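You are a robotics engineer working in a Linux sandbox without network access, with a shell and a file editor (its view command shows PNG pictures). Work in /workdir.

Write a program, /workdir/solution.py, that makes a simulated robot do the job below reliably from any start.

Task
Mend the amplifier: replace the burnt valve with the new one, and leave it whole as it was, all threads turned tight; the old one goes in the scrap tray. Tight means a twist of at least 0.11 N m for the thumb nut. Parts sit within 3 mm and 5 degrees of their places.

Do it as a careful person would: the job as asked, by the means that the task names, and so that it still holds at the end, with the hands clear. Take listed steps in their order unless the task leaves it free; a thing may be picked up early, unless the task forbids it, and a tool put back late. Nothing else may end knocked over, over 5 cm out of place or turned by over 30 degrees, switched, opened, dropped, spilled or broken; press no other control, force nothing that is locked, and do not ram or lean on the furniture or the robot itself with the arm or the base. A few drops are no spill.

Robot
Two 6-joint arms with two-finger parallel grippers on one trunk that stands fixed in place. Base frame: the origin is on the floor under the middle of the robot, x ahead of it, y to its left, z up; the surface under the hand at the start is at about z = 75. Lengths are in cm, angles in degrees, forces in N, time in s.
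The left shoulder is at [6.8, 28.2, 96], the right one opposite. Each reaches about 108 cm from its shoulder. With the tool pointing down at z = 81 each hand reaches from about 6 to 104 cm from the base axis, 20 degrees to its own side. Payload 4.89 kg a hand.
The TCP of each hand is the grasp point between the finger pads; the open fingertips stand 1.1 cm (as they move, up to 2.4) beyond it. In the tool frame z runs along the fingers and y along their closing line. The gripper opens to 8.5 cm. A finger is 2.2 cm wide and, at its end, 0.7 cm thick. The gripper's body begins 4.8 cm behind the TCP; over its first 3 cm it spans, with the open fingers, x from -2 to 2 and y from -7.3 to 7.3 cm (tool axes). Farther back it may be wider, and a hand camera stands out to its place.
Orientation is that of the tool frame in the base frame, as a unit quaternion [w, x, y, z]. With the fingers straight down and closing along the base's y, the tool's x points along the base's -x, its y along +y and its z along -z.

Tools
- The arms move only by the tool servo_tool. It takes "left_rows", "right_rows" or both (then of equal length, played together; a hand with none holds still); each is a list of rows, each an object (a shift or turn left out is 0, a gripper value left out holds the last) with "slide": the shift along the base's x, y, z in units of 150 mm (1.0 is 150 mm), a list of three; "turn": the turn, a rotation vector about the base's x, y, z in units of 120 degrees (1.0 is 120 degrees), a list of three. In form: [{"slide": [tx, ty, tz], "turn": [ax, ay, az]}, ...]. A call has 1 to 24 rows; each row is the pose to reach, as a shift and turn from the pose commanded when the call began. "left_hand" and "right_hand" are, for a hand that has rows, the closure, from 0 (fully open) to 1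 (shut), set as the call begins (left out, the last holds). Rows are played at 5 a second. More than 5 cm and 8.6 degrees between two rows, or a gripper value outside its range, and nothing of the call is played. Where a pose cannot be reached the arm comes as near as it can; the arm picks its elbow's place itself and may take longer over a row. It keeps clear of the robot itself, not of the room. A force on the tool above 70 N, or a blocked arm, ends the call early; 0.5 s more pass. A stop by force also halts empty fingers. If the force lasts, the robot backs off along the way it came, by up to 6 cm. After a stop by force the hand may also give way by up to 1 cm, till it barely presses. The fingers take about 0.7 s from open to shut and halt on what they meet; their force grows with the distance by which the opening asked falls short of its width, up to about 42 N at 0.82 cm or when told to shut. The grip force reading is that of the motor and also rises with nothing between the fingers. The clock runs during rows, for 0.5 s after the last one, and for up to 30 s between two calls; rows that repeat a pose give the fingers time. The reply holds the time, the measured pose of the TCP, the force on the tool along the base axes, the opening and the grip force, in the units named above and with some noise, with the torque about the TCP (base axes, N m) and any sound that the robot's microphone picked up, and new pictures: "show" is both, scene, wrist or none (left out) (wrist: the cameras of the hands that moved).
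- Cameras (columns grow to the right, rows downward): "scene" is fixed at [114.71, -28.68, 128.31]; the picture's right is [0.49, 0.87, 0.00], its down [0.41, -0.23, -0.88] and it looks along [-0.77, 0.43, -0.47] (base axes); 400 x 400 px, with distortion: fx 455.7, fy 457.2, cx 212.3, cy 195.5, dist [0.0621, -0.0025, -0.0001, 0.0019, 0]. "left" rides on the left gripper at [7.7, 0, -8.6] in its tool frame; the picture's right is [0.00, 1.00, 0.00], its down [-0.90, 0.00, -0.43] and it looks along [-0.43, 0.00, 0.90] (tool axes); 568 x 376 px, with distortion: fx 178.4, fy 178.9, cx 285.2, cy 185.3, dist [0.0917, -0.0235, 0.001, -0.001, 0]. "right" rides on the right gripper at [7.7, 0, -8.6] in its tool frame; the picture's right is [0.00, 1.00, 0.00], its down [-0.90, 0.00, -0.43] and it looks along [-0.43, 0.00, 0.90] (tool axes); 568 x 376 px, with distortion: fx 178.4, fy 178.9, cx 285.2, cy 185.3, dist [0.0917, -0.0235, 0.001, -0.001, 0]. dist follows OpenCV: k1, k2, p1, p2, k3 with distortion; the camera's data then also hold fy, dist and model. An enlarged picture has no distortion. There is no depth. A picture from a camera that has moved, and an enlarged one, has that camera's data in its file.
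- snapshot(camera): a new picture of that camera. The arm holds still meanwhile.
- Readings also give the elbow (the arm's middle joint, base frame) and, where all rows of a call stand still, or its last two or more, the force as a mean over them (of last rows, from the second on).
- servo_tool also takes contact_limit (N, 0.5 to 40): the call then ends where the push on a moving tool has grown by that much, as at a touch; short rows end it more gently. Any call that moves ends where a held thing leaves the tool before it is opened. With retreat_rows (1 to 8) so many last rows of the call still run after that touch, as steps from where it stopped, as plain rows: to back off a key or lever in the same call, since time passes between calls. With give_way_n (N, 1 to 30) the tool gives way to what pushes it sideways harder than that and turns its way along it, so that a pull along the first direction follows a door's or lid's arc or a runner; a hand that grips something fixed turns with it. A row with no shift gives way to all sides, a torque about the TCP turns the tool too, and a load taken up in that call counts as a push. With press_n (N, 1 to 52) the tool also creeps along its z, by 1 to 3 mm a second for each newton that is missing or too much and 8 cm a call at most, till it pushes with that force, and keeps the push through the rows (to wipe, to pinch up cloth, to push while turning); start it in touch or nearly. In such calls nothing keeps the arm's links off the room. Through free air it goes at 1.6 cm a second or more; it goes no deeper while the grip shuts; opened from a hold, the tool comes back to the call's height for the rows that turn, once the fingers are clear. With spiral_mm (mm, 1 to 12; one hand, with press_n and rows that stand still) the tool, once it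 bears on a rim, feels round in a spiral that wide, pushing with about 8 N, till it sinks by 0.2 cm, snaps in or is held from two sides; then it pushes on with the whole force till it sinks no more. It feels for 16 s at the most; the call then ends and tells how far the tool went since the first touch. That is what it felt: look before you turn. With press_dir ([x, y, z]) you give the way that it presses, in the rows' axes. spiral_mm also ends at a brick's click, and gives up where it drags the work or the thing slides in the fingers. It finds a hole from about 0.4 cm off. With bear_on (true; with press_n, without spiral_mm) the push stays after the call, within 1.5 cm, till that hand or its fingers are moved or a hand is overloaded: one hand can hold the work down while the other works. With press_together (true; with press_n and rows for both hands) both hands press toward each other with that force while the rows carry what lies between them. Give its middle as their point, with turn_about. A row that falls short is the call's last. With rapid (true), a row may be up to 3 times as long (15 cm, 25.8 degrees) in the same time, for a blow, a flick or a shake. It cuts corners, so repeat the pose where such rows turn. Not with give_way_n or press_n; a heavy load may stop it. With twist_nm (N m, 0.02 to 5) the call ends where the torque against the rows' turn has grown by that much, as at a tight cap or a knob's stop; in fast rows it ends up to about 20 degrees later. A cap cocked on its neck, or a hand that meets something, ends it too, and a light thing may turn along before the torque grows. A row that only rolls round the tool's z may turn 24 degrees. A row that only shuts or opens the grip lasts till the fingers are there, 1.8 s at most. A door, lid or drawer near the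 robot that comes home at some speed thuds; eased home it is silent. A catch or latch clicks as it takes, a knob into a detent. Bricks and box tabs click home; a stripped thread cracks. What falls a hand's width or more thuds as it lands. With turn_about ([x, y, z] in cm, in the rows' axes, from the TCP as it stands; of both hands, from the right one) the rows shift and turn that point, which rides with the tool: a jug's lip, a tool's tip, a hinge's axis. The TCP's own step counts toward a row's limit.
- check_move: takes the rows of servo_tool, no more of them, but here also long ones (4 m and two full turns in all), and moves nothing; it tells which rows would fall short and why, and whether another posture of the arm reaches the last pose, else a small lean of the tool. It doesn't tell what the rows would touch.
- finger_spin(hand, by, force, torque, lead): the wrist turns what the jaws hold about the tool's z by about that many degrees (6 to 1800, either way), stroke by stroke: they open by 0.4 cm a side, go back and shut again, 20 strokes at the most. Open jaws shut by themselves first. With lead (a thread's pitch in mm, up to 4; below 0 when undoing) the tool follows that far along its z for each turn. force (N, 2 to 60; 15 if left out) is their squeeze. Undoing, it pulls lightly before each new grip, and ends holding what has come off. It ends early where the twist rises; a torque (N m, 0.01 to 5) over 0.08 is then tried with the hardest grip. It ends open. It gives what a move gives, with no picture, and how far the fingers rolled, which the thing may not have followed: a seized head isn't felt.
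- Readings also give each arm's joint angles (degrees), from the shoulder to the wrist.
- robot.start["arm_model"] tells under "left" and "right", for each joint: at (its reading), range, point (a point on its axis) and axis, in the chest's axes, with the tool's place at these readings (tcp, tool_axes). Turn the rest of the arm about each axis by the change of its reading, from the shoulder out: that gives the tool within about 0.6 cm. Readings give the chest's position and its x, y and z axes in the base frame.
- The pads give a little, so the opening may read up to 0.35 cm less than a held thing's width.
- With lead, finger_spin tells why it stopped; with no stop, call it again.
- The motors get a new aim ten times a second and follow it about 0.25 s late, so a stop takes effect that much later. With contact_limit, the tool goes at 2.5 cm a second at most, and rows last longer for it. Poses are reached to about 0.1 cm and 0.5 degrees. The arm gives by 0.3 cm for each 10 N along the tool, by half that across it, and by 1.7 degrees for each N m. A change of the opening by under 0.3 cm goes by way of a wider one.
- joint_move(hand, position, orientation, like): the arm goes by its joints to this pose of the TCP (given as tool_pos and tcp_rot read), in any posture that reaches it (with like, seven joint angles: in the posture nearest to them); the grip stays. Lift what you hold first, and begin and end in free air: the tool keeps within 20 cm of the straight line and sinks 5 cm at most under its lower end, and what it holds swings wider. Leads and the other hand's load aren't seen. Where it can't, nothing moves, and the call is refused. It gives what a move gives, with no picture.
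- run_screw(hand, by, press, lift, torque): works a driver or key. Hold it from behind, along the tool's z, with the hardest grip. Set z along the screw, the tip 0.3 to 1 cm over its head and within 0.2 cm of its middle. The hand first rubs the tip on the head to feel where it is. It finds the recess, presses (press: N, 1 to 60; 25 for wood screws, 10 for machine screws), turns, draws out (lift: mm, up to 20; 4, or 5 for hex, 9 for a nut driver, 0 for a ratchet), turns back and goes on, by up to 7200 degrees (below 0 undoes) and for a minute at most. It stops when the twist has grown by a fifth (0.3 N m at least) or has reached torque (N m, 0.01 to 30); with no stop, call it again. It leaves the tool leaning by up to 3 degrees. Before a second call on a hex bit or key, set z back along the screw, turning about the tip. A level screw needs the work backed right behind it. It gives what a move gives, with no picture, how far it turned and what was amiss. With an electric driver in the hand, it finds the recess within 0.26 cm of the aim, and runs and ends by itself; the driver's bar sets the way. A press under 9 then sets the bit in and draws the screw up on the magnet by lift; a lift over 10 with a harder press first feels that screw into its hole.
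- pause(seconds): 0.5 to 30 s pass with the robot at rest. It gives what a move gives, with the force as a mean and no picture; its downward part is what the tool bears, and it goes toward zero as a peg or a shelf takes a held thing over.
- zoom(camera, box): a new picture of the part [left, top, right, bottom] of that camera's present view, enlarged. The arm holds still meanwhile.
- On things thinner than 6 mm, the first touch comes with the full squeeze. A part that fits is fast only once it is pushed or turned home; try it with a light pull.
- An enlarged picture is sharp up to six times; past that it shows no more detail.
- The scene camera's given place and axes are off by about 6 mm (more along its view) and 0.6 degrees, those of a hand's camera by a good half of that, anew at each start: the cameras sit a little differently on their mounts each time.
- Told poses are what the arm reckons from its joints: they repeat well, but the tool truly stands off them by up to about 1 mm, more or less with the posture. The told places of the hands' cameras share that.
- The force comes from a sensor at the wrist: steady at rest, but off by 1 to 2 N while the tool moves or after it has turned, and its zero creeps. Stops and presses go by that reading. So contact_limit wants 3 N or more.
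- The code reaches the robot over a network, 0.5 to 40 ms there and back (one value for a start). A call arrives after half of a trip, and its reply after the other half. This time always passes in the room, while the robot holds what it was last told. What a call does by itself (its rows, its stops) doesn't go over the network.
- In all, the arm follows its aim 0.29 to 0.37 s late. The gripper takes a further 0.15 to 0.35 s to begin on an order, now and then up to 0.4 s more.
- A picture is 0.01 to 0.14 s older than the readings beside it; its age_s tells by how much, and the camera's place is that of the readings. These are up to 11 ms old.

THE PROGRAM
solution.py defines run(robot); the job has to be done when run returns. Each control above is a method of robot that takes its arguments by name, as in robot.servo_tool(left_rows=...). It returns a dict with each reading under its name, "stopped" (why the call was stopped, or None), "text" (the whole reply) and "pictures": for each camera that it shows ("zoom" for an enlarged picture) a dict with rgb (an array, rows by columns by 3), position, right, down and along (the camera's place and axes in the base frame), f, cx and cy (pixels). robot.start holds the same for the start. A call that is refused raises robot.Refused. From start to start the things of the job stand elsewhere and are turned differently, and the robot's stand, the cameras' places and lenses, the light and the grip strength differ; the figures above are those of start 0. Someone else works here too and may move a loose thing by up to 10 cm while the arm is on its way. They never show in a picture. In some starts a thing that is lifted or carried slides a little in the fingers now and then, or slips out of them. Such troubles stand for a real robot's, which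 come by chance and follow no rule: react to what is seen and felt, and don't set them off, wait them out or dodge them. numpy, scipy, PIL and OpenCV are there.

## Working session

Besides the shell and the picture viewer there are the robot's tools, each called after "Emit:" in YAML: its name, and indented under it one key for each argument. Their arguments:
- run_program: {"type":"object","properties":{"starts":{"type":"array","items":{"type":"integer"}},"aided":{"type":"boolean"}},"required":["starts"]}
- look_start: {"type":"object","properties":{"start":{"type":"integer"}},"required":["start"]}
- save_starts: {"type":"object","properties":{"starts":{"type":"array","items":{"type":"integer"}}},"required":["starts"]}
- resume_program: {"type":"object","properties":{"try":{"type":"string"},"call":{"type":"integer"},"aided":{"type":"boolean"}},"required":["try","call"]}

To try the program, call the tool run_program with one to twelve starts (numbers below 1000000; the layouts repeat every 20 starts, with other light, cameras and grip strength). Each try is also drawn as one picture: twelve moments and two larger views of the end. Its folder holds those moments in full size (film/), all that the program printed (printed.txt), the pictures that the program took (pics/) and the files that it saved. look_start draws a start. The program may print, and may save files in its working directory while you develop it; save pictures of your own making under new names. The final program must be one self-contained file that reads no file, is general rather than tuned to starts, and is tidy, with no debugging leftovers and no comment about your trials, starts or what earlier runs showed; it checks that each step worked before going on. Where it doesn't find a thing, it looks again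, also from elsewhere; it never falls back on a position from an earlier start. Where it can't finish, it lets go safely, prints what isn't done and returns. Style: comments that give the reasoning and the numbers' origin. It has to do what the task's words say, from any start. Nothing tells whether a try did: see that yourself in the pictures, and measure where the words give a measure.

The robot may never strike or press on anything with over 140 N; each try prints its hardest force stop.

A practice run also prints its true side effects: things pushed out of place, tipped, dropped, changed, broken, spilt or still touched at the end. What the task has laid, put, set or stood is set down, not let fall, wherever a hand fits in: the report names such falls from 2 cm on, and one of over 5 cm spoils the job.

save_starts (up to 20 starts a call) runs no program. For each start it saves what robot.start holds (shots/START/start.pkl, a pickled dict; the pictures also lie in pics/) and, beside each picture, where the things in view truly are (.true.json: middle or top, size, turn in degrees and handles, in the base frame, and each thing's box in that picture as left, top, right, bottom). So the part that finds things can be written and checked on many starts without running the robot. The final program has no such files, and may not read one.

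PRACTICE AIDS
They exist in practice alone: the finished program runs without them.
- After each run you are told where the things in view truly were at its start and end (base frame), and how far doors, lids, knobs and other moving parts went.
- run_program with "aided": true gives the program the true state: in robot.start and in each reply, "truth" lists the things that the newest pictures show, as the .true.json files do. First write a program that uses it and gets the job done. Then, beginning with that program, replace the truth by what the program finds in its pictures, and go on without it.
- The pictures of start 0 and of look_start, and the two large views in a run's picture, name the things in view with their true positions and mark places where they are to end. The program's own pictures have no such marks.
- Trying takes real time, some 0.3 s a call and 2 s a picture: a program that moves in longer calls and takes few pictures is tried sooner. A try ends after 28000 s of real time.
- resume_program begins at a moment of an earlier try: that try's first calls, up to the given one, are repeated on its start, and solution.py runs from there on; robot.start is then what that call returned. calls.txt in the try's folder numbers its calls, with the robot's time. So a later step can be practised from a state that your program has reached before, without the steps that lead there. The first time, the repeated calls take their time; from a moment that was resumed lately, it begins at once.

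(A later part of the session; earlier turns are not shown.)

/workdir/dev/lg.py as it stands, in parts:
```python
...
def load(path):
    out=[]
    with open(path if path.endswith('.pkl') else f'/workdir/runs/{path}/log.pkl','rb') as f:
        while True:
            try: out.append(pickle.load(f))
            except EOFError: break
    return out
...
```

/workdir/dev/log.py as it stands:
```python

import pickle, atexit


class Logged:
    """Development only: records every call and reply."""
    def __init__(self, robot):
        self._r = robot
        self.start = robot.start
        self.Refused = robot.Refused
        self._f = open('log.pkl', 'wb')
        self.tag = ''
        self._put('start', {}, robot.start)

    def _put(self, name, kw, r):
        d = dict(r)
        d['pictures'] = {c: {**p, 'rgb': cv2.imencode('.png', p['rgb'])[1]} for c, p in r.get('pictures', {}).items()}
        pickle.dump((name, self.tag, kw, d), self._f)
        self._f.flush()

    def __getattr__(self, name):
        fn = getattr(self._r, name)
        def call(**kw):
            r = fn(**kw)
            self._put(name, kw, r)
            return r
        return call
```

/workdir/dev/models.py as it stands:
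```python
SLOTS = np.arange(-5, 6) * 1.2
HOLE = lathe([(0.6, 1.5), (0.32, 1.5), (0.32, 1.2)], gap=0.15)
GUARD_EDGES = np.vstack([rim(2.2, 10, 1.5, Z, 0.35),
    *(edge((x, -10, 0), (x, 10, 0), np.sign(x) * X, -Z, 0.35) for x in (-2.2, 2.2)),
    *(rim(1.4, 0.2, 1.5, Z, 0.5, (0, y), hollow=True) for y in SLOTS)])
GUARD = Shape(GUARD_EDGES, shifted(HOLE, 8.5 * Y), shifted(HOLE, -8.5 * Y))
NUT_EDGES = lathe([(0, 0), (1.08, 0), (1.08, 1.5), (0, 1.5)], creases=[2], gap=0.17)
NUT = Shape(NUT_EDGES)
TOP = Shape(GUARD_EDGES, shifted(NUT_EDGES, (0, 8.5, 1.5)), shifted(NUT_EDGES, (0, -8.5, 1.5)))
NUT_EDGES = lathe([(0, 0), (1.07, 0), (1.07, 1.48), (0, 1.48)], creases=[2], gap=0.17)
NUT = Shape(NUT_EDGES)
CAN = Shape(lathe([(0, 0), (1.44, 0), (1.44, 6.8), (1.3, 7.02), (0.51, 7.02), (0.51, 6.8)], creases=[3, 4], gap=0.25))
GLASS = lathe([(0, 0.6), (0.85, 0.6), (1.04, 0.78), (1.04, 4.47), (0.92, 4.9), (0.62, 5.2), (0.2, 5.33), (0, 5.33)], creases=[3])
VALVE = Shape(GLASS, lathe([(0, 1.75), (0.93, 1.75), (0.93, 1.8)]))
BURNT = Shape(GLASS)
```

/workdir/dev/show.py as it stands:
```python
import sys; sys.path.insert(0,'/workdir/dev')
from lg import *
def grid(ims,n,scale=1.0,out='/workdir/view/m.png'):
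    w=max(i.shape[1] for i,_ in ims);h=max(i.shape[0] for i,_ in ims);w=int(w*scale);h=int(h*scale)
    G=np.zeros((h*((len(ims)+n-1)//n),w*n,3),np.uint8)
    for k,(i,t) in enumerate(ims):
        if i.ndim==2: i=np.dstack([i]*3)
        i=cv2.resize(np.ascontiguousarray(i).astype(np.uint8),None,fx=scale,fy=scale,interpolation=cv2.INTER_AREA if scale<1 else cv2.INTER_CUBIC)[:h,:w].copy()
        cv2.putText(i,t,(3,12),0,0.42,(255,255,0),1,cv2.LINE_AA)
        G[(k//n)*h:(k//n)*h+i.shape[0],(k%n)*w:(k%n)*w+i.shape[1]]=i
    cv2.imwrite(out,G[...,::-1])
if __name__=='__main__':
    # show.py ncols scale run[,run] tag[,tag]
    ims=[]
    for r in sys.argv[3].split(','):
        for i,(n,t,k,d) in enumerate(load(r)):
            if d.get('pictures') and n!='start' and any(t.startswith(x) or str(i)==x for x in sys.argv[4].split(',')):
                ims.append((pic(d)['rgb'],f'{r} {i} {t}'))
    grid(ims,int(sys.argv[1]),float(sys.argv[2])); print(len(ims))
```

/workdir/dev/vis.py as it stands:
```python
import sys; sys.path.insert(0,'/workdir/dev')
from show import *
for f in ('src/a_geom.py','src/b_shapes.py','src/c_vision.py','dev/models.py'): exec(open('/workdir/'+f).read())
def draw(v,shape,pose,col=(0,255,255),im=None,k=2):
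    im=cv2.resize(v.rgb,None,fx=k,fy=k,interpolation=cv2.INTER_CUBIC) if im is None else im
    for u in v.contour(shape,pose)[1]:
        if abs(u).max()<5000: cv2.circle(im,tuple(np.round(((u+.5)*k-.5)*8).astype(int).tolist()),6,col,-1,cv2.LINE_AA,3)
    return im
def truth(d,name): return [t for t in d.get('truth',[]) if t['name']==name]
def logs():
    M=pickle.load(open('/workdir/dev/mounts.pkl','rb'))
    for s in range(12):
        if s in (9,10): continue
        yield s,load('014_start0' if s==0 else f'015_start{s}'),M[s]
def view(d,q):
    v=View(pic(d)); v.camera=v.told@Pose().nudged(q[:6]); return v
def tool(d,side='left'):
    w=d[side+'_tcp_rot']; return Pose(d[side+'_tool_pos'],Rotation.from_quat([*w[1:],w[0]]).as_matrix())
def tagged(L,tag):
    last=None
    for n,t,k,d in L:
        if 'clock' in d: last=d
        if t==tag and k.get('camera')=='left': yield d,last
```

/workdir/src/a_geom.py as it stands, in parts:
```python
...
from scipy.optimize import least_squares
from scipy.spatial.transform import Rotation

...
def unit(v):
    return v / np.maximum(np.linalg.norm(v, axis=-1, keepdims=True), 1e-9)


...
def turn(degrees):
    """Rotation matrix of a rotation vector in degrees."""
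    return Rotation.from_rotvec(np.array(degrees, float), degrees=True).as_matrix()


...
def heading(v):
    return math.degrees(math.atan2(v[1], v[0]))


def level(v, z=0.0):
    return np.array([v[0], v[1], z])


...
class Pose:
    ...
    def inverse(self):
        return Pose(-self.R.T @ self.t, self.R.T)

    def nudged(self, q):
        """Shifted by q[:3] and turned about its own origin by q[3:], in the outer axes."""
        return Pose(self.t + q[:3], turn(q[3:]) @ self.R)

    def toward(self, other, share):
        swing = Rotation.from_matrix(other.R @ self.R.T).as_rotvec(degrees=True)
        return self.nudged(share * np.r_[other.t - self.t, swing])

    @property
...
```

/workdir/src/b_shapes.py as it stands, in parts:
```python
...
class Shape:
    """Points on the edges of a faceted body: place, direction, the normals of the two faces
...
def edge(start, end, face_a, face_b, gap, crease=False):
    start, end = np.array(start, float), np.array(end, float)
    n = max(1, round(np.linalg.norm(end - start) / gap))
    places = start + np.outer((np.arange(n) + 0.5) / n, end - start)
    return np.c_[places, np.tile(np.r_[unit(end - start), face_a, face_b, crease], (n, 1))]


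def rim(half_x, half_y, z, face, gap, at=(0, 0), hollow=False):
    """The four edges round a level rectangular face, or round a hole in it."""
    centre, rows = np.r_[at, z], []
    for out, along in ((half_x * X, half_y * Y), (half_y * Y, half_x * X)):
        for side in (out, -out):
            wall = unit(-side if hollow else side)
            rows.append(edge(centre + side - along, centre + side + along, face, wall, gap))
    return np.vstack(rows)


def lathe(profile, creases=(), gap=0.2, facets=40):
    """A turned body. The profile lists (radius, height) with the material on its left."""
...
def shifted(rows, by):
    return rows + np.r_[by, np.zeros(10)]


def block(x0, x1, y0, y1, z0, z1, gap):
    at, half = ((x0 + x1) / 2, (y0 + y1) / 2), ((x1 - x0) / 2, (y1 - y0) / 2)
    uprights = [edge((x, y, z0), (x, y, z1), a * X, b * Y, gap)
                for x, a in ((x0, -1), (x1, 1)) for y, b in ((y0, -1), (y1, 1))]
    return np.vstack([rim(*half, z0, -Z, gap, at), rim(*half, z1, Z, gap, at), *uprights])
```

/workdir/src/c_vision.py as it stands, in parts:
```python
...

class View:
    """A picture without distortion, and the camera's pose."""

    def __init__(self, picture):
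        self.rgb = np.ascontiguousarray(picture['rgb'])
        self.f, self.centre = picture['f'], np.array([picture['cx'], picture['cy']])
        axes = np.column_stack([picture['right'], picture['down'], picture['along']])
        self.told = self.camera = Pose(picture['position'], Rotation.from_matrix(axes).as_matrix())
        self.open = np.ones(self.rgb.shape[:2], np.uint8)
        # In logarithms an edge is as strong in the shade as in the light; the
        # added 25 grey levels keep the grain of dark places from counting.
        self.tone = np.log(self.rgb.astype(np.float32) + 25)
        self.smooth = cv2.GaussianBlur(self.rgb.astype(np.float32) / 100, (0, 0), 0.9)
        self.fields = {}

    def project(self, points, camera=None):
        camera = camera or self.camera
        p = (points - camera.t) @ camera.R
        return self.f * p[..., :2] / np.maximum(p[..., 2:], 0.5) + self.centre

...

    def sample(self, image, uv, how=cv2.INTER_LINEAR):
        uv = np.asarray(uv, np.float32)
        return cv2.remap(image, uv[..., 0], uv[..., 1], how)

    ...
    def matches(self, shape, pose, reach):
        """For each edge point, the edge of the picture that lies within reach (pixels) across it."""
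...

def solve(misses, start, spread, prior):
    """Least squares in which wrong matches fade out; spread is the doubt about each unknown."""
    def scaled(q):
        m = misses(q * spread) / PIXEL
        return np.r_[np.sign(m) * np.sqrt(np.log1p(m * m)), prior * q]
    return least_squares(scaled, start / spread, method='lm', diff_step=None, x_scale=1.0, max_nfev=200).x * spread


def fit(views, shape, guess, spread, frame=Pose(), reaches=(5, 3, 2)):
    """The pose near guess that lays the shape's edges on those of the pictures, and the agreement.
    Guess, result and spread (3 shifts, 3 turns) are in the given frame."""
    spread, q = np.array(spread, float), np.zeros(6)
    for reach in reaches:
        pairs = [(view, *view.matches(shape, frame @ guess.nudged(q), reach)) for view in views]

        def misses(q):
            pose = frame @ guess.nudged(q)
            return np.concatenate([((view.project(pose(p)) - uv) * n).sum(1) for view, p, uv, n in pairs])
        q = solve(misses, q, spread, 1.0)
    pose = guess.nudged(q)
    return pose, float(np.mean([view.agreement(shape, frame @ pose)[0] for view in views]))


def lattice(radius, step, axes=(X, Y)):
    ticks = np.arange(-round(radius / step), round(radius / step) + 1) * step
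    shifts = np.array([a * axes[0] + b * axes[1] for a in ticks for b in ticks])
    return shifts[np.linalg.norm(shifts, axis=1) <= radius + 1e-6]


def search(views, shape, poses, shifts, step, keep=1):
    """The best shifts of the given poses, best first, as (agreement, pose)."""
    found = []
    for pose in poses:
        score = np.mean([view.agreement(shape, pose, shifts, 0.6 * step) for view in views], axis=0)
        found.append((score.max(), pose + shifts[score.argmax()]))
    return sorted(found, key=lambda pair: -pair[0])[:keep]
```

View /workdir/view/m.png

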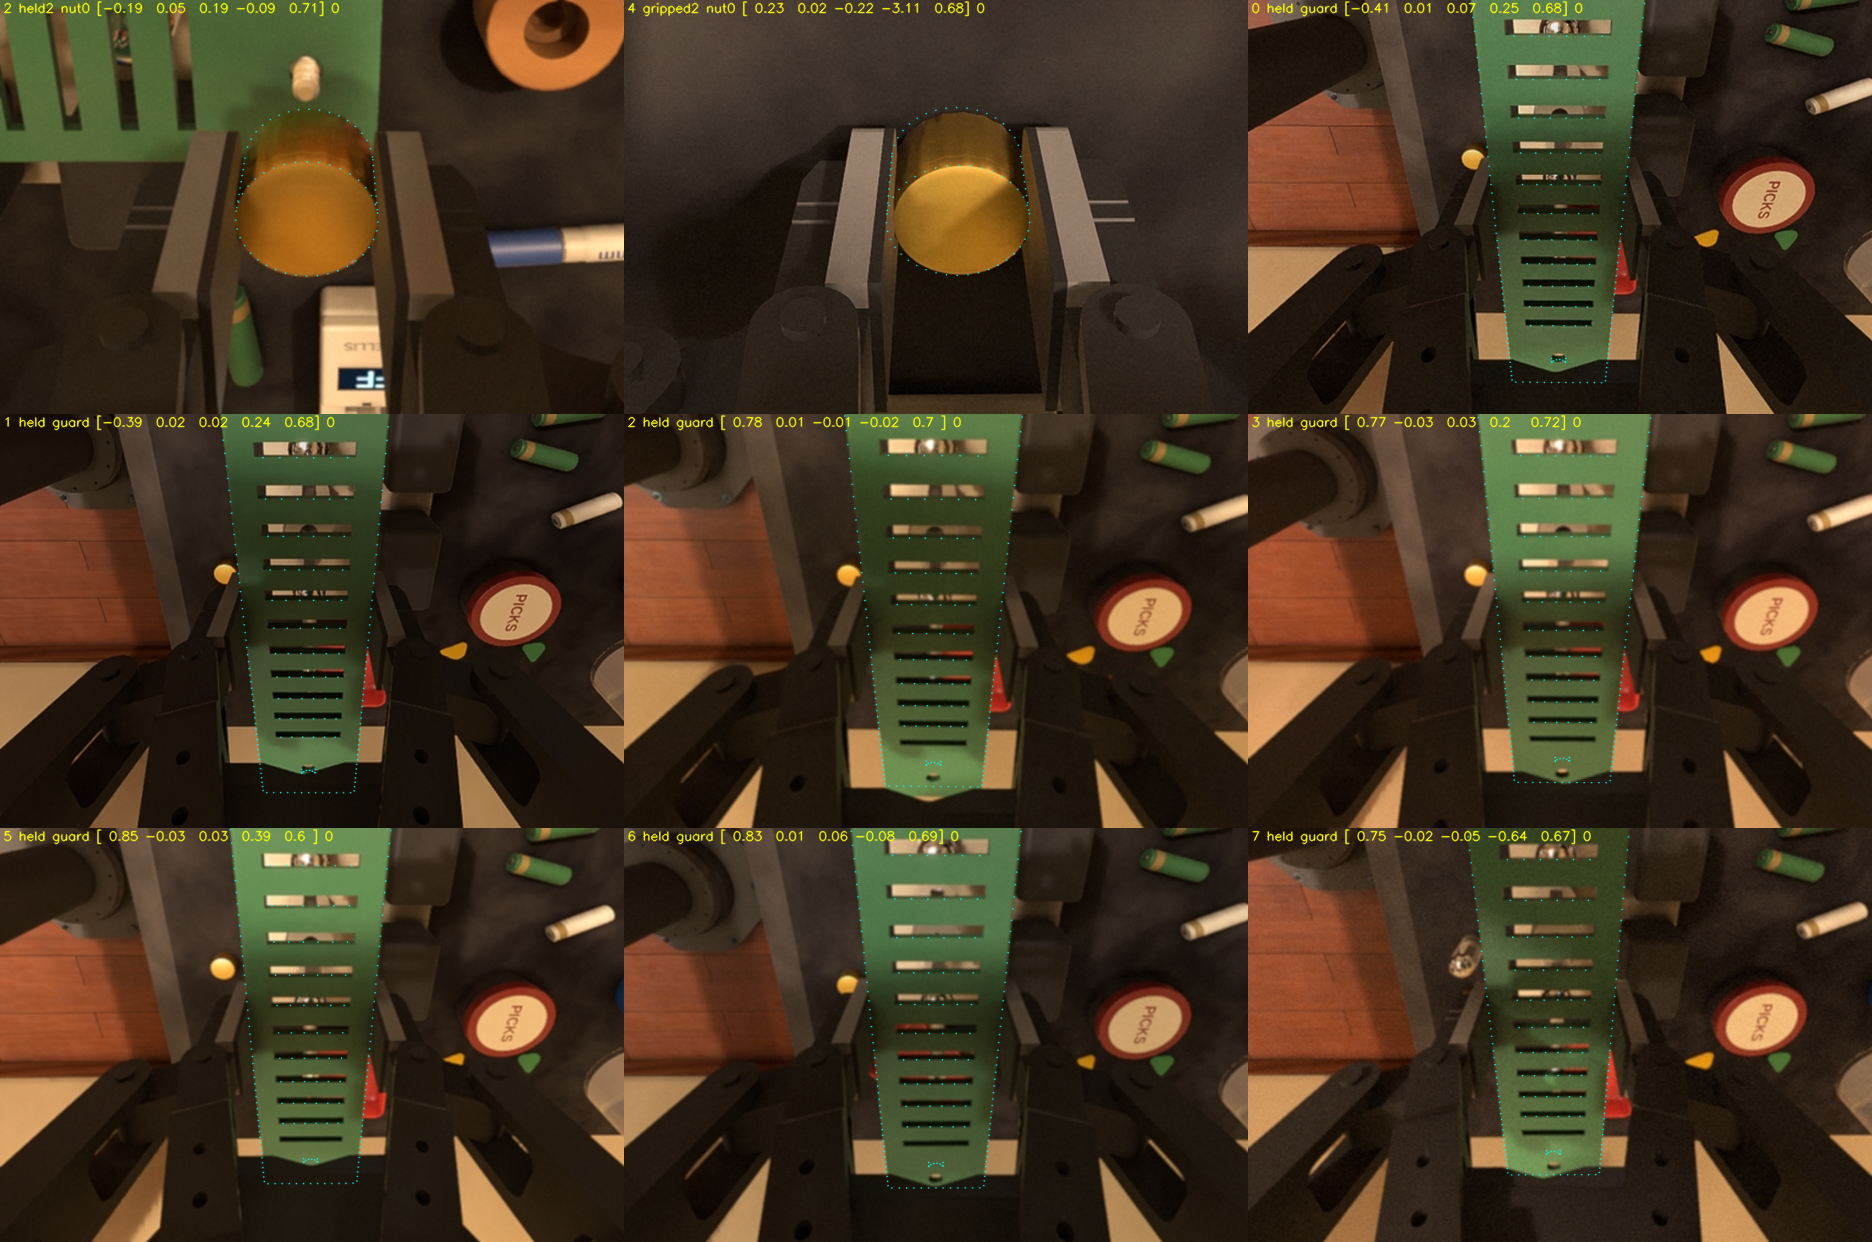

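View /workdir/start0/pics/000_scene.png

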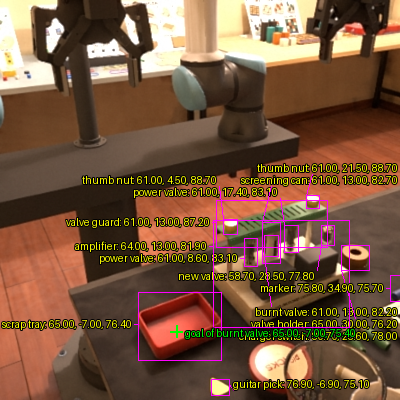

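View /workdir/start0/pics/000_left.png

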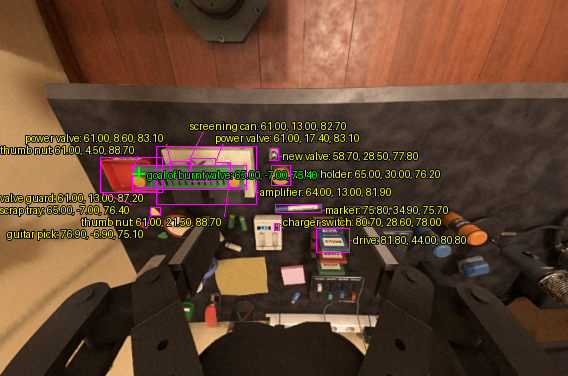

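```bash
cd /workdir && python - <<'E'
import pickle,numpy as np
s=pickle.load(open('shots/0/start.pkl','rb'))
print([k for k in s]); 
import pprint; pprint.pprint(s['arm_model'],width=200,compact=True)
print({k:v for k,v in s['pictures']['left'].items() if k!='rgb'})
import glob
print(set(tuple(pickle.load(open(f,'rb'))['chest position']) for f in glob.glob('shots/*/start.pkl')))
print([ (pickle.load(open(f,'rb'))['left_tool_pos'],pickle.load(open(f,'rb'))['right_tool_pos']) for f in sorted(glob.glob('shots/*/start.pkl'))[:6]])
E
grep -l check_move runs/*/calls.txt | head; grep -h -i "fall short\|falls short" runs/*/printed.txt | head -5
```

```text
['stopped', 'text', 'clock', 'left_tool_pos', 'left_tcp_rot', 'left_wrist_force', 'left_ft_torque', 'left_width', 'left_gripper_force', 'left_joint angles', 'left_elbow', 'right_tool_pos', 'right_tcp_rot', 'right_wrist_force', 'right_ft_torque', 'right_width', 'right_gripper_force', 'right_joint angles', 'right_elbow', 'chest position', 'chest axes', 'pictures', 'arm_model']
{'left': {'at': [-3.14, -1.91, 0.0, 95.0, 93.14, 89.96, -3.19],
          'axis': [[0.0, 0.0, -1.0], [-0.0547, 0.9985, 0.0], [0.0, 0.0, 0.0], [-0.0547, 0.9985, 0.0], [0.0547, -0.9985, 0.0], [0.9985, 0.0547, 0.0007], [-0.0008, 0.0006, 1.0]],
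          'point': [[6.0, 42.0, 0.0], [6.76, 28.22, 0.0], [6.76, 28.22, 0.0], [4.63, 41.22, 42.48], [43.71, 43.37, 40.36], [44.41, 30.68, 40.36], [54.4, 31.23, 30.37]],
          'range': [[-170.0, 170.0], [-95.0, 112.0], [0.0, 0.0], [2.0, 164.0], [-66.0, 273.0], [-170.0, 170.0], [-175.0, 175.0]],
          'slides': [False, False, False, False, False, False, False],
          'tcp': [54.41, 31.22, 16.16],
          'tool_axes': [[-1.0, 0.0009, -0.0008], [0.0009, 1.0, -0.0006], [0.0008, -0.0006, -1.0]]},
 'right': {'at': [17.77, 8.44, 0.0, 83.14, 91.58, 90.0, 17.81],
           'axis': [[0.0, 0.0, 1.0], [-0.3052, 0.9523, 0.0], [0.0, 0.0, 0.0], [-0.3052, 0.9523, 0.0], [0.3052, -0.9523, 0.0], [-0.9523, -0.3052, 0.0001], [-0.0001, 0.0, -1.0]],
           'point': [[6.0, -42.0, 0.0], [1.79, -28.86, 0.0], [1.79, -28.86, 0.0], [11.73, -39.43, 42.04], [49.05, -27.47, 40.95], [45.17, -15.38, 40.95], [54.69, -12.33, 30.95]],
           'range': [[-170.0, 170.0], [-95.0, 112.0], [0.0, 0.0], [2.0, 164.0], [-66.0, 273.0], [-170.0, 170.0], [-175.0, 175.0]],
           'slides': [False, False, False, False, False, False, False],
           'tcp': [54.69, -12.33, 16.75],
           'tool_axes': [[-1.0, 0.0007, 0.0001], [0.0007, 1.0, 0.0], [-0.0001, 0.0, -1.0]]}}
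{'position': array([ 46.75,  31.24, 120.77]), 'right': array([ 1.6e-03,  1.0e+00, -4.0e-04]), 'down': array([ 0.902 , -0.0013,  0.4317]), 'along': array([ 0.4317, -0.0011, -0.902 ]), 'f': 178.4, 'cx': 285.2, 'cy': 185.3, 'fy': 178.9, 'dist': array([ 0.0917, -0.0235,  0.001 , -0.001 ,  0.    ]), 'model': 'radial', 'age_s': 0.035}
{(-0.0, 0.01, 96.0), (0.0, 0.01, 95.98), (-0.0, 0.0, 96.01), (0.0, -0.0, 96.0), (-0.0, 0.01, 96.02), (-0.01, -0.01, 96.01), (0.01, 0.02, 96.0), (0.02, 0.01, 96.02), (0.01, -0.0, 96.0), (0.0, -0.01, 96.01), (0.0, -0.01, 96.0), (-0.0, 0.0, 96.02), (0.01, 0.01, 96.0), (0.02, -0.01, 96.0), (-0.01, 0.03, 96.0), (0.01, -0.0, 95.99)}
[([54.42, 31.22, 112.2], [54.69, -12.35, 112.76]), ([47.5, 29.63, 113.57], [50.95, -23.47, 116.89]), ([50.6, 24.36, 115.53], [54.14, -14.29, 113.52]), ([60.59, 31.47, 108.35], [55.16, -9.85, 108.69]), ([51.85, 21.26, 109.35], [51.05, -23.03, 113.07]), ([50.57, 24.14, 116.4], [54.14, -14.47, 116.53])]
```

```bash
cd /workdir && cat > dev/t8.py <<'E'
from vis import *
def tip(w): return 2.4-1.3*((w-1)/7.5)**2
def boxes(w):
    t,g=tip(w),w/2
    def ring(x,y0,y1,z): return [(a*x,y,z) for a in(-1,1) for y in (y0,y1)]
    pad=ring(1.1,g,g+0.75,t)+ring(1.1,g,g+0.75,t-3.8)
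    knuckle=ring(1.0,g+.5,g+1.2,t-2.2)+ring(1.9,g-.1,g+2.5,t-3.6)+ring(1.9,g-.1,g+2.5,t-4.5)
    link=ring(1.9,g-.1,g+2.5,t-4.3)+ring(1.9,1.0,4.6+.33*w,-7.2)
    body=ring(3.2,-3.5,3.5,-7.6)+ring(3.8,-3.8,3.8,-12)
    return [np.array(p)*[1,s,1] for p in (pad,knuckle,link) for s in (1,-1)]+[np.array(body)]
ims=[]
s,L,q=next(iter(logs()))
for tag in ['parked guard','amp open','over tray','hover nut0','held guard','held new']:
    d,last=next(tagged(L,tag)); v=view(d,q); T=tool(last)
    im=np.clip(255*(v.rgb/255.)**.6,0,255).astype(np.uint8)
    for b in boxes(last['left_width']):
        cv2.polylines(im,[cv2.convexHull(np.round(v.project(T(b))).astype(np.int32))],True,(0,255,255),1)
    ims.append((im,f"{tag} {last['left_width']}"))
grid(ims,3,1.0)
E
cd dev && python t8.py
```

```text
(no output)
```

View /workdir/view/m.png

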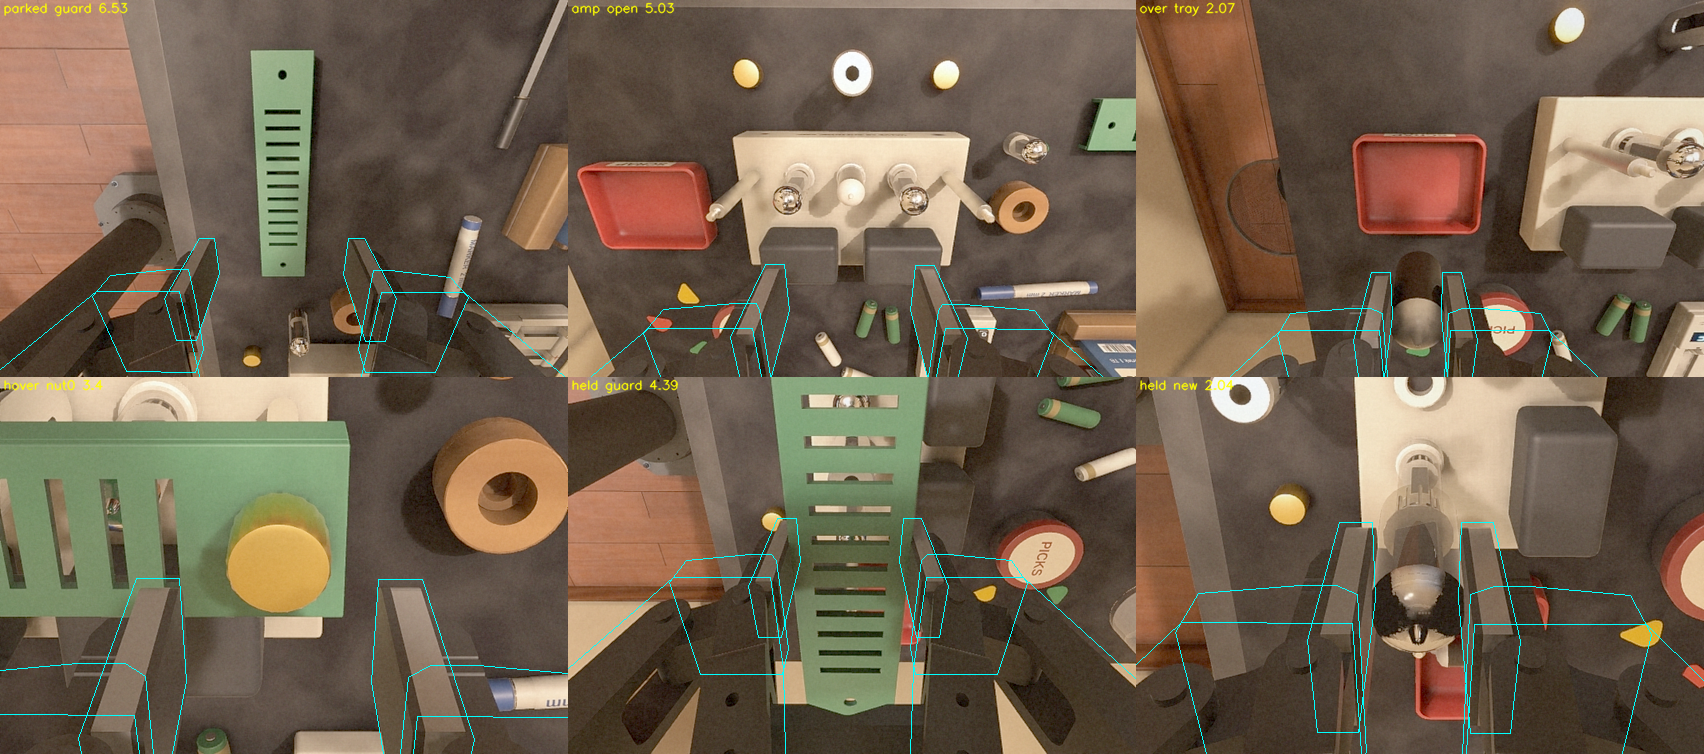

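```bash
cd /workdir && cat > src/c_things.py <<'E'
# ---------------------------------------------------------------- the things of the job
# Sizes were measured by fitting these shapes to enlarged pictures. Each thing's origin is the
# middle of its foot. The amplifier's lies on the bench under the socket, x to the back.

STUD_AT = 8.5 * Y
HOLE = lathe([(0.6, 1.5), (0.32, 1.5), (0.32, 1.2)], creases=[1], gap=0.12)
GUARD = Shape(rim(2.2, 10, 1.5, Z, 0.35), shifted(HOLE, STUD_AT), shifted(HOLE, -STUD_AT),
              *(edge((x, -10, 0), (x, 10, 0), np.sign(x) * X, -Z, 0.35) for x in (-2.2, 2.2)),
              *(rim(1.4, 0.2, 1.5, Z, 0.6, (0, 1.2 * k), hollow=True) for k in range(-5, 6)))
NUT = Shape(lathe([(0, 0), (1.07, 0), (1.07, 1.48), (0, 1.48)], creases=[2], gap=0.17))
CAN = Shape(lathe([(0, 0), (1.44, 0), (1.44, 6.8), (1.3, 7.02), (0.51, 7.02), (0.51, 6.8)],
                  creases=[3, 4], gap=0.25))
GLASS = lathe([(0, 0.6), (0.85, 0.6), (1.04, 0.78), (1.04, 4.47), (0.92, 4.9), (0.62, 5.2), (0.2, 5.33),
               (0, 5.33)], creases=[3])
BURNT = Shape(GLASS)
VALVE = Shape(GLASS, lathe([(0, 1.75), (0.93, 1.75), (0.93, 1.8)]))
SOCKET = Shape(lathe([(1.24, 4.2), (1.24, 4.81), (0.63, 4.81), (0.63, 4.2)], creases=[1, 2], gap=0.15))
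STUD = Shape(lathe([(0.25, 13.1), (0.25, 13.68), (0.16, 13.89), (0, 13.89)], gap=0.05))
TRAY = Shape(rim(5.5, 4.25, 2.8, Z, 0.4), rim(5.2, 3.95, 2.8, Z, 0.4, hollow=True), rim(5.4, 4.15, 0, -Z, 0.4))
# Chassis and transformers, then power valves and posts, as (lowest corner, highest corner).
CHASSIS = [((-3.23, -9.97, 0.2), (9.26, 9.97, 4.15)), ((4.96, 1.37, 4.15), (8.71, 7.64, 8.3)),
           ((4.96, -7.64, 4.15), (8.71, -1.37, 8.3))]
UPRIGHTS = [((-r, y - r, 4.15), (r, y + r, top)) for y, r, top in
            ((4.4, 1.2, 11.8), (-4.4, 1.2, 11.8), (8.5, 0.5, 13.9), (-8.5, 0.5, 13.9))]
AMPLIFIER = Shape(*(block(low, high, 0.4) for low, high in CHASSIS))

BENCH = 75.0                         # as the task tells it; the guard's height then gives it exactly
GREEN, YELLOW, RED = 115, 35, 5      # hues of guard, nuts and tray


class Thing:
    """size: half width, half length and height. sure: the least agreement that proves it is there.
    hold: the height of the point that is gripped, and how far that point lies beyond the TCP.
    home: where it belongs, in the amplifier's frame."""

    def __init__(self, name, shape, size, sure, hue=None, hold=None, home=None, boxes=None):
        self.name, self.shape, self.sure, self.hue, self.hold = name, shape, sure, hue, hold
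        self.radius, self.half_length, self.height = size
        self.boxes = np.array(boxes or [((-size[0], -size[1], 0), size)], float)
        self.round = self.radius == self.half_length
        self.home = home and Pose(home)
        self.pose = None
        self.fitted = False      # it sits at its home
        self.lost = False        # pose only tells where it was last

    def middle(self, pose=None):
        return (pose or self.pose)(self.height / 2 * Z)

    def corners(self):
        return np.array(list(itertools.product(*zip(self.boxes[:, 0].min(0), self.boxes[:, 1].max(0)))))

    def gap(self, points):
        """Distance of the points from it."""
        inner = self.pose.inverse()(points)[:, None]
        outside = np.maximum(0, np.maximum(self.boxes[:, 0] - inner, inner - self.boxes[:, 1]))
        return np.linalg.norm(outside, axis=2).min(1)

    def top(self, points):
        """Height of its upper face over the points, 0 beside it."""
        inner = self.pose.inverse()(points)[:, None, :2]
        over = ((inner >= self.boxes[:, 0, :2]) & (inner <= self.boxes[:, 1, :2])).all(2)
        return (over * (self.boxes[:, 1, 2] + self.pose.t[2])).max(1)

    def depth(self, R):
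        """How far its lowest point lies under its middle when it is turned by R."""
        if self.round:
            return self.height / 2 * abs(R[2, 2]) + self.radius * math.hypot(R[2, 0], R[2, 1])
        return abs(R[2]) @ (self.radius, self.half_length, self.height / 2)

    def resting(self, R):
        """Its pose when, turned by R, it rests on a level surface with its middle over the origin."""
        return Pose(self.depth(R) * Z - self.height / 2 * R[:, 2], R)


E
cat > src/e_arm.py <<'E'
# ---------------------------------------------------------------- an arm

class Setback(Exception):
    """Something went wrong that another try may put right."""


def hand_at(place, yaw=0.0, lean=0.0):
    """A hand that points down. At yaw 0 its camera is on the robot's side; lean lifts the camera."""
    return Pose(place, turn(yaw * Z) @ turn(lean * Y) @ np.diag([-1.0, 1.0, -1.0]))


def fingertip(opening):
    """How far the fingertips stand beyond the TCP: from 1.1 when open to 2.4 when nearly shut."""
    return 2.4 - 1.3 * ((opening - 1) / 7.5) ** 2


def hand_parts(opening):
    """Pads, knuckles, links, body and camera, each as the corners of its far and its near face."""
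    tip, pad = fingertip(opening), opening / 2

    def face(half_x, y0, y1, z, x=0.0):
        return [(x - half_x, y0, z), (x + half_x, y0, z), (x + half_x, y1, z), (x - half_x, y1, z)]

    finger = np.array([[face(1.1, pad, pad + 0.75, tip), face(1.1, pad, pad + 0.75, tip - 3.8)],
                       [face(0.9, pad + 0.5, pad + 1.2, tip - 2.2), face(1.6, pad, pad + 2.4, tip - 4.2)],
                       [face(1.9, pad, pad + 2.4, tip - 4.3), face(1.9, 1.0, 4.6 + opening / 3, -7.2)]])
    body = [face(3.2, -3.5, 3.5, -7.6), face(4.2, -4.2, 4.2, -18)]
    camera = [face(3.3, -3, 3, -7.2, 7.0), face(3.3, -3, 3, -12, 7.0)]
    return np.concatenate([finger, finger * (1, -1, 1), [body, camera]])


class Arm:
    def __init__(self, robot, side):
        self.robot, self.side = robot, side
        self.sign = 1 if side == 'left' else -1
        self.shoulder = np.add(robot.start['chest position'], robot.start['arm_model'][side]['point'][0])
        self.lens = robot.start['pictures'][side]
        self.read(robot.start)
        self.camera = self.pose.inverse() @ camera_pose(self.lens)
        self.mount = None        # the true camera in the frame of the told one, once measured
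        self.load = None         # the thing in the fingers
        self.held = None         # its pose in the tool frame

    def read(self, reply):
        w, x, y, z = reply[f'{self.side}_tcp_rot']
        self.pose = Pose(reply[f'{self.side}_tool_pos'], Rotation.from_quat([x, y, z, w]).as_matrix())
        self.opening = reply[f'{self.side}_width']
        self.twist = reply[f'{self.side}_ft_torque'][2]
        self.stopped = reply['stopped'] or ''
        self.told = reply['text']

    def posture(self, pose):
        """The reach that the arm has to spare at this pose, and the angle of its last joint.
        By the arm's model the wrist lies 24.2 behind the TCP and 13.3 beside the arm's plane,
        on a link of 10 from the forearm's end, which reaches 81.7 from the shoulder."""
        along = pose.R[:, 2]
        wrist = pose.t - 24.2 * along - self.shoulder
        plane = heading(wrist) + self.sign * math.degrees(math.asin(13.3 / math.hypot(*wrist[:2])))
        normal = turn(plane * Z) @ Y
        link = unit(np.cross(along, normal))
        spare = 81.7 - np.linalg.norm(wrist + self.sign * 13.3 * normal - 10 * link)
        return spare, math.degrees(math.atan2(-pose.R[:, 1] @ link, -pose.R[:, 0] @ link))

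    def reaches(self, pose):
        spare, wrist = self.posture(pose)
        return spare > 0.2 and abs(wrist) < 168     # the last joint ends at 175

    def within_reach(self, pose):
        """The pose drawn in toward the shoulder as far as need be, for a look from nearby."""
        while self.posture(pose)[0] < 2:
            pose = pose + unit(level(self.shoulder - pose.t))
        return pose

    def play(self, rows, opening=None, **options):
        """Rows are shifts and turns from where the hand is, so no error adds up from call to call."""
        options[f'{self.side}_rows'] = [{'slide': (row[:3] / 15).tolist(), 'turn': (row[3:] / 120).tolist()}
                                        for row in rows]
        if opening is not None:
            options[f'{self.side}_hand'] = 1 - opening / 8.5
        self.read(self.robot.servo_tool(**options))
        self.check_load()

    def check_load(self):
        """The pads give by 0.35 at most, so a smaller opening means that the fingers are empty."""
        if self.load and self.opening < 2 * self.load.radius - 0.5:
            thing = self.let_go()
            thing.lost = True
            raise Setback(f'the {thing.name} slipped out of the fingers')

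    def let_go(self):
        thing, self.load = self.load, None
        thing.pose = self.pose @ self.held
        return thing

    def jaws(self, opening):
        self.play([np.zeros(6)], opening)

    def expect_no_stop(self):
        if self.stopped:
            raise Setback(f'a move was stopped: {self.stopped}')

    def move(self, goal, opening=None, pace=2.5):
        """Through free air, eased at both ends, which makes the middle rows 1.5 times the mean."""
        way = self.pose.way_to(goal)
        count = math.ceil(max(np.linalg.norm(way[:3]) / pace, np.linalg.norm(way[3:]) / 5.5, 1))
        if count > 22:
            self.move(self.pose.nudged(way / 2), opening, pace)
            return self.move(goal, None, pace)
        self.play(np.outer(eased(count), way), opening)
        self.expect_no_stop()

    def roll(self, degrees):
        """About the tool's own axis, counterclockwise seen from above; such rows may turn 24 degrees."""
        way = np.r_[0, 0, 0, -degrees * self.pose.R[:, 2]]
        self.play(np.outer(eased(max(1, math.ceil(abs(degrees) / 15.5))), way))
        self.expect_no_stop()

    def feel(self, goal, force=3.5, pace=0.5):
        """Toward the goal until the push has grown by force. Tells whether it did."""
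        while True:
            way = self.pose.way_to(goal)
            count = math.ceil(max(np.linalg.norm(way[:3]) / pace, np.linalg.norm(way[3:]) / 2, 1))
            self.play(np.outer(np.arange(1, min(count, 24) + 1) / count, way), contact_limit=force)
            if 'as much as was asked' in self.stopped:
                return True
            self.expect_no_stop()
            if count <= 24:
                return False

    def look(self, point, radius, past_load=True):
        """An enlarged picture of what lies within radius of the point, with the hand masked out."""
        lens, (rows, columns) = self.lens, self.lens['rgb'].shape[:2]
        seen = (self.pose @ self.camera).inverse()(point)
        depth = max(seen[2], 1.0)
        slope = seen[:2] / depth
        pixel = lens['f'] * slope * (1 + lens['dist'][0] * min(slope @ slope, 1)) + (lens['cx'], lens['cy'])
        size = np.array([columns, rows])
        half = size / 2 * np.clip(2 * lens['f'] * radius / depth / rows, 1 / 6, 1)
        pixel = np.clip(pixel, half, size - half)
        reply = self.robot.zoom(camera=self.side, box=np.r_[pixel - half, pixel + half].astype(int).tolist())
        view = View(reply['pictures']['zoom'], self.mount)
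        for part in hand_parts(self.opening)[:-2]:
            view.hide(self.pose(part.reshape(-1, 3)))
        if self.load and past_load:
            view.hide((self.pose @ self.held)(self.load.corners()))
        return view


def eased(count):
    """Shares of a way that begin and end slowly; the last is repeated so that the arm has settled."""
    share = np.minimum(np.arange(1, count + 2) / count, 1)
    return share * share * (3 - 2 * share)


E
git mv 2>/dev/null; mv src/c_vision.py src/d_vision.py
python - <<'E'
import re
p='/workdir/src/a_geom.py'; s=open(p).read()
s=s.replace('''    def toward(self, other, share):
        swing = Rotation.from_matrix(other.R @ self.R.T).as_rotvec(degrees=True)
        return self.nudged(share * np.r_[other.t - self.t, swing])
''','''    def way_to(self, other):
        return np.r_[other.t - self.t, Rotation.from_matrix(other.R @ self.R.T).as_rotvec(degrees=True)]
''').replace("from scipy.spatial.transform","from scipy.spatial import cKDTree\nfrom scipy.spatial.transform")
open(p,'w').write(s)
p='/workdir/src/b_shapes.py'; s=open(p).read()
s=s.replace('''def block(x0, x1, y0, y1, z0, z1, gap):
''','''def block(low, high, gap):
    (x0, y0, z0), (x1, y1, z1) = low, high
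''').replace("face, wall, gap))","face, wall, gap, crease=hollow))")
open(p,'w').write(s.rstrip()+'\n\n\n')
p='/workdir/src/d_vision.py'; s=open(p).read()
s=s.replace('''class View:
    """A picture without distortion, and the camera's pose."""

    def __init__(self, picture):
''','''def camera_pose(picture):
    axes = np.column_stack([picture['right'], picture['down'], picture['along']])
    return Pose(picture['position'], Rotation.from_matrix(axes).as_matrix())


class View:
    """A picture without distortion, and the camera's pose."""

    def __init__(self, picture, mount=None):
''').replace('''        axes = np.column_stack([picture['right'], picture['down'], picture['along']])
        self.told = self.camera = Pose(picture['position'], Rotation.from_matrix(axes).as_matrix())
''','''        self.told = camera_pose(picture)
        self.camera = self.told @ (mount or Pose())
''').replace('''    def sample(self, image''','''    def hide(self, points):
        cv2.fillConvexPoly(self.open, cv2.convexHull(np.round(self.project(points)).astype(np.int32)), 0)

    def sample(self, image''')
open(p,'w').write(s.rstrip()+'\n\n\n')
p='/workdir/dev/vis.py'; s=open(p).read()
s=s.replace("for f in ('src/a_geom.py','src/b_shapes.py','src/c_vision.py','dev/models.py'): exec(open('/workdir/'+f).read())","import glob\nfor f in sorted(glob.glob('/workdir/src/*.py')): exec(compile(open(f).read(),f,'exec'))")
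open(p,'w').write(s)
E
cat dev/ex2.py | sed -n 1,45p
cat > dev/t9.py <<'E'
from vis import *
class Rb: pass
r=Rb(); r.start=pickle.load(open('/workdir/shots/0/start.pkl','rb'))
for run in ('014_start15','014_start0'):
  for side in ('left','right'):
    A=Arm(r,side); E=[]
    for n,t,k,d in load(run):
        if 'clock' in d:
            A.read(d); sp,w=A.posture(A.pose); E.append((w-A.sign*d[side+'_joint angles'][6],sp,A.pose.tilt))
    E=np.array(E); print(run,side,np.round(E.min(0),2),np.round(E.max(0),2))
E
cd dev; python t9.py
```

```text
BASE = {'left': np.array([6, 42.]), 'right': np.array([6, -42.])}
def cl(w): return 1 - w / 8.5

def run(robot):
    robot = Logged(robot)
    L, R = Arm(robot, 'left'), Arm(robot, 'right')
    lens = {s: robot.start['pictures'][s] for s in ('left', 'right')}
    known = {}
    def upd(r):
        for t in r.get('truth', []):
            if t['name'] != 'thumb nut':
                known[t['name']] = t
        return r
    def at(name):
        t = known[name]; return np.array(t.get('centre', t.get('top')))
    upd(robot.start)
    def peek(A, P, mag, tag):
        robot.tag = tag
        Rc = A.rot @ np.array([[0, -0.902, -0.431], [1, 0, 0], [0, -0.431, 0.902]])
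        pic = dict(lens[A.side], position=A.pos + A.rot @ CAM, right=Rc[:, 0], down=Rc[:, 1], along=Rc[:, 2])
        r = upd(zoom_at(robot, A.side, pic, P, 188 / mag)); robot.tag = ''
        return r
    def snap(A, tag):
        robot.tag = tag; r = upd(robot.snapshot(camera=A.side)); robot.tag = ''
        return r
    def free(A, p, Rm=None, **kw):
        r = upd(A.move(p, Rm, **kw))
        if r['stopped']: say('STOP', A)
        if np.linalg.norm(A.pos - A.p) > 0.15:
            print('  resync', A.pos - A.p); A.sync()
            r = upd(A.move(p, Rm, **kw))
        return r
    def inhand(A, name, tag):
        ts = [t for t in A.last.get('truth', []) if t['name'] == name]
        if not ts: print('  inhand', tag, name, 'unseen', A.width); return
        t = min(ts, key=lambda t: np.linalg.norm(np.array(t['centre']) - A.pos))
        print(f"  inhand {tag} {name} t={A.last['clock']} rel={np.round(np.array(t['centre']) - A.pos, 2)} tilt={t['tilt']} yaw={t['yaw']} w={A.width}")
    def roll(A, deg, dz=0.0, hand=None, wait=0, **kw):
        n = math.ceil(abs(deg) / 23.9)
        rows = [{}] * wait + [{'slide': [0, 0, dz * (i + 1) / n / 15], 'turn': [0, 0, deg * (i + 1) / n / 120]} for i in range(n)]
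        r = A.rows(rows, hand, **kw)
        if r['stopped']: A.sync()
        else: A.p = A.p + [0, 0, dz]; A.R = rz(deg) @ A.R
        return r
    def spot(xy): return np.array([xy[0], xy[1], 0.0])
014_start15 left [-1.1000e-01 -4.0000e-02  1.7908e+02] [  0.32  37.07 180.  ]
014_start15 right [ -0.26   0.22 124.72] [3.000e-02 3.627e+01 1.800e+02]
014_start0 left [-6.0000e-02  1.1740e+01  1.2523e+02] [  0.24  42.05 180.  ]
014_start0 right [ -0.25  20.53 179.84] [-5.000e-02  3.615e+01  1.800e+02]
```

```bash
cd /workdir && cat > src/f_stock.py <<'E'
# ---------------------------------------------------------------- finding things

class Failure(Exception):
    """The job cannot be finished."""


class Workplace:
    """What stands on the bench and where, and the arm that is at work."""

    def __init__(self, robot):
        self.arms = [Arm(robot, 'left'), Arm(robot, 'right')]
        self.arm = None
        self.bench = BENCH
        self.clutter = None
        self.amplifier = Thing('amplifier', AMPLIFIER, (6.3, 10, 8.3), 0.4, boxes=CHASSIS + UPRIGHTS)
        self.tray = Thing('scrap tray', TRAY, (5.5, 4.25, 2.8), 0.4, RED)
        self.guard = Thing('guard', GUARD, (2.2, 10, 1.5), 0.45, GREEN, hold=(0.75, 1.65), home=(0, 0, 11.5))
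        self.nuts = [Thing(f'{side} nut', NUT, (1.07, 1.07, 1.48), 0.5, YELLOW, hold=(0.74, 1.86), home=(0, y, 13))
                     for side, y in (('left', 8.5), ('right', -8.5))]
        self.can = Thing('can', CAN, (1.44, 1.44, 7.02), 0.5, hold=(5.4, 1.6), home=(0, 0, 4.2))
        self.burnt = Thing('burnt valve', BURNT, (1.04, 1.04, 5.33), 0.35, hold=(3.5, 1.85), home=(0, 0, 4.3))
        self.valve = Thing('new valve', VALVE, (1.04, 1.04, 5.33), 0.45, hold=(3.5, 1.85), home=(0, 0, 4.3))
        self.parts = [*self.nuts, self.guard, self.can, self.burnt, self.valve]
        for part in self.parts:
            part.fitted = part is not self.valve

    def standing(self, but=None):
        """The things whose places are known."""
        return [thing for thing in (self.amplifier, self.tray, *self.parts)
                if thing.pose and not thing.lost and thing is not but and thing is not self.arm.load]

    def place_amplifier(self, pose):
        self.amplifier.pose = pose
        for part in self.parts:
            if part.fitted:
                part.pose = pose @ part.home

    # ---- getting about

    def clear_height(self):
        """The TCP's height at which fingers and load pass 1.5 over the thumb nuts."""
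        arm = self.arm
        hang = np.linalg.norm(arm.held.t) if arm.load else 0
        return self.bench + 16 + max(2.5, hang)

    def rise(self):
        arm, height = self.arm, self.clear_height()
        if arm.pose.t[2] < height - 0.3:
            arm.move(Pose(level(arm.pose.t, height), arm.pose.R))

    def travel(self, goal, opening=None):
        """Over everything to the place above the goal, or to the goal if that is higher."""
        arm = self.arm
        self.rise()
        goal = Pose(level(goal.t, max(goal.t[2], self.clear_height())), goal.R)
        # Rolling first by the joint's own angles never takes it through its end stop.
        roll = arm.posture(goal)[1] - arm.posture(arm.pose)[1]
        if abs(roll) > 40:
            arm.roll(roll)
        arm.move(goal, opening)

    def retire(self, arm):
        """Up and back to the arm's own side, out of the other's way."""
        self.arm = arm
        self.travel(hand_at(level(arm.shoulder, self.bench + 35) + (34, -6 * arm.sign, 0)))

    def look_round(self, point, radius, height, turns=(-115, 0, 115)):
        """Pictures from three sides: the camera stands 7.7 off the hand's axis, so a roll takes it round."""
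        arm = self.arm
        if arm.posture(arm.pose)[1] > 0:
            turns = turns[::-1]
        over = arm.within_reach(hand_at(level(point, max(self.bench + height, self.clear_height()))))
        straight = -arm.posture(over)[1]
        views = []
        for yaw in turns:
            self.travel(hand_at(over.t, straight + yaw))
            views.append(arm.look(point, radius))
        return views

    def calibrate(self, guess):
        """Measures how the camera sits on its mount, and with it the guard's pose, from pictures of the
        guard. Rolls tell the mount's shifts from its turns, leans its depth, and a step aside its roll."""
        arm, views, middle = self.arm, [], self.guard.middle(guess)
        for yaw, lean, step in ((-90, 0, 0), (0, 20, 0), (0, -20, 0), (0, 0, 12), (90, 0, 0)):
            hand = hand_at(middle, guess.yaw + yaw, lean)
            hand = Pose(hand((-3, step * arm.sign, -12)), hand.R)
            self.travel(arm.within_reach(hand))
            views.append(arm.look(middle, 11))
        mount, pose, agreement = fit_mount(views, GUARD, guess)
        if agreement < self.guard.sure:
            return None
        arm.mount = mount
        return pose


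E
python - <<'E'
p='/workdir/src/d_vision.py'; s=open(p).read()
s+='''def fit_mount(views, shape, guess):
    """The camera's error on its mount and the level shape's pose that best explain all the views."""
    pairs = []
    for view in views:
        pose = search([view], shape, [guess], lattice(1.5, 0.1), 0.1)
        pose, _ = fit([view], shape, pose, (0.3, 0.3, 0.4, 0.5, 0.5, 1), reaches=(7, 5, 3, 2))
        pairs.append((view, *view.matches(shape, pose, 2)))

    def misses(q):
        mount, pose = Pose().nudged(q[:6]), guess.nudged(q[6:])
        return np.concatenate([((view.project(pose(p), view.told @ mount) - uv) * n).sum(1)
                               for view, p, uv, n in pairs])

    # The task gives the mount's error as about 0.35 cm and 0.35 degrees.
    spread = np.array([0.4, 0.4, 0.4, 0.4, 0.4, 0.4, 1, 1, 1, HELD, HELD, 3])
    q = least_squares(lambda q: np.r_[misses(q), q / spread], np.zeros(12)).x
    for _ in range(3):
        q = solve(misses, q, spread)
        mount, pose = Pose().nudged(q[:6]), guess.nudged(q[6:])
        for view in views:
            view.camera = view.told @ mount
        pairs = [(view, *view.matches(shape, pose, 2)) for view in views]
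    return mount, pose, np.mean([view.agreement(shape, pose) for view in views])


'''
s=s.replace('def solve(misses, start, spread, prior):','def solve(misses, start, spread):').replace('prior * q]','q]').replace(", diff_step=None, x_scale=1.0, max_nfev=200)",", x_scale=1.0, max_nfev=200)").replace('solve(misses, q, spread, 1.0)','solve(misses, q, spread)')
a=s.index('def search(');b=s.index('def fit_mount')
s=s[:a]+'''def search(views, shape, poses, shifts, step):
    """The best of the given poses, each tried at each of the shifts, which lie step apart."""
    scores = np.array([np.mean([view.agreement(shape, pose, shifts, 0.6 * step) for view in views], axis=0)
                       for pose in poses])
    which, where = np.unravel_index(scores.argmax(), scores.shape)
    return poses[which] + shifts[where]


'''+s[b:]
open(p,'w').write(s)
E
cat > dev/x1.py <<'E'
def run(robot):
    robot = Logged(robot)
    W = Workplace(robot); L, R = W.arms
    c = np.array([t for t in robot.start['truth'] if t['name'] == 'valve guard'][0]['centre'])
    W.retire(R); W.arm = L
    robot.tag = 'first'; W.look_round(np.array([68, 10, 80]), 24, 33)
    robot.tag = 'cal'; g = Pose([c[0] + 0.4, c[1] - 0.3, 86.5], turn([0, 0, 2]))
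    p = W.calibrate(g); print('cal', np.round(p.t - [c[0], c[1], 86.5], 3), round(p.yaw, 2), np.round(Pose().way_to(L.mount), 2))
    for v in (-16, 8, 32):
        robot.tag = 'survey'; W.look_round(np.array([c[0] + 1, c[1] + v, 75]), 18, 25)
    r = robot.snapshot(camera='left')
    T = {t['name']: t for t in robot.start['truth'] + r['truth']}
    robot.tag = 'valve'; W.look_round(np.array(T['new valve']['centre']), 4, 0)
    robot.tag = 'tray'; W.look_round(np.array(T['scrap tray'].get('centre', T['scrap tray'].get('top'))), 8, 0)
E
cat src/*.py dev/log.py dev/x1.py > solution.py; python -c "import solution"
```

```text
(no output)
```

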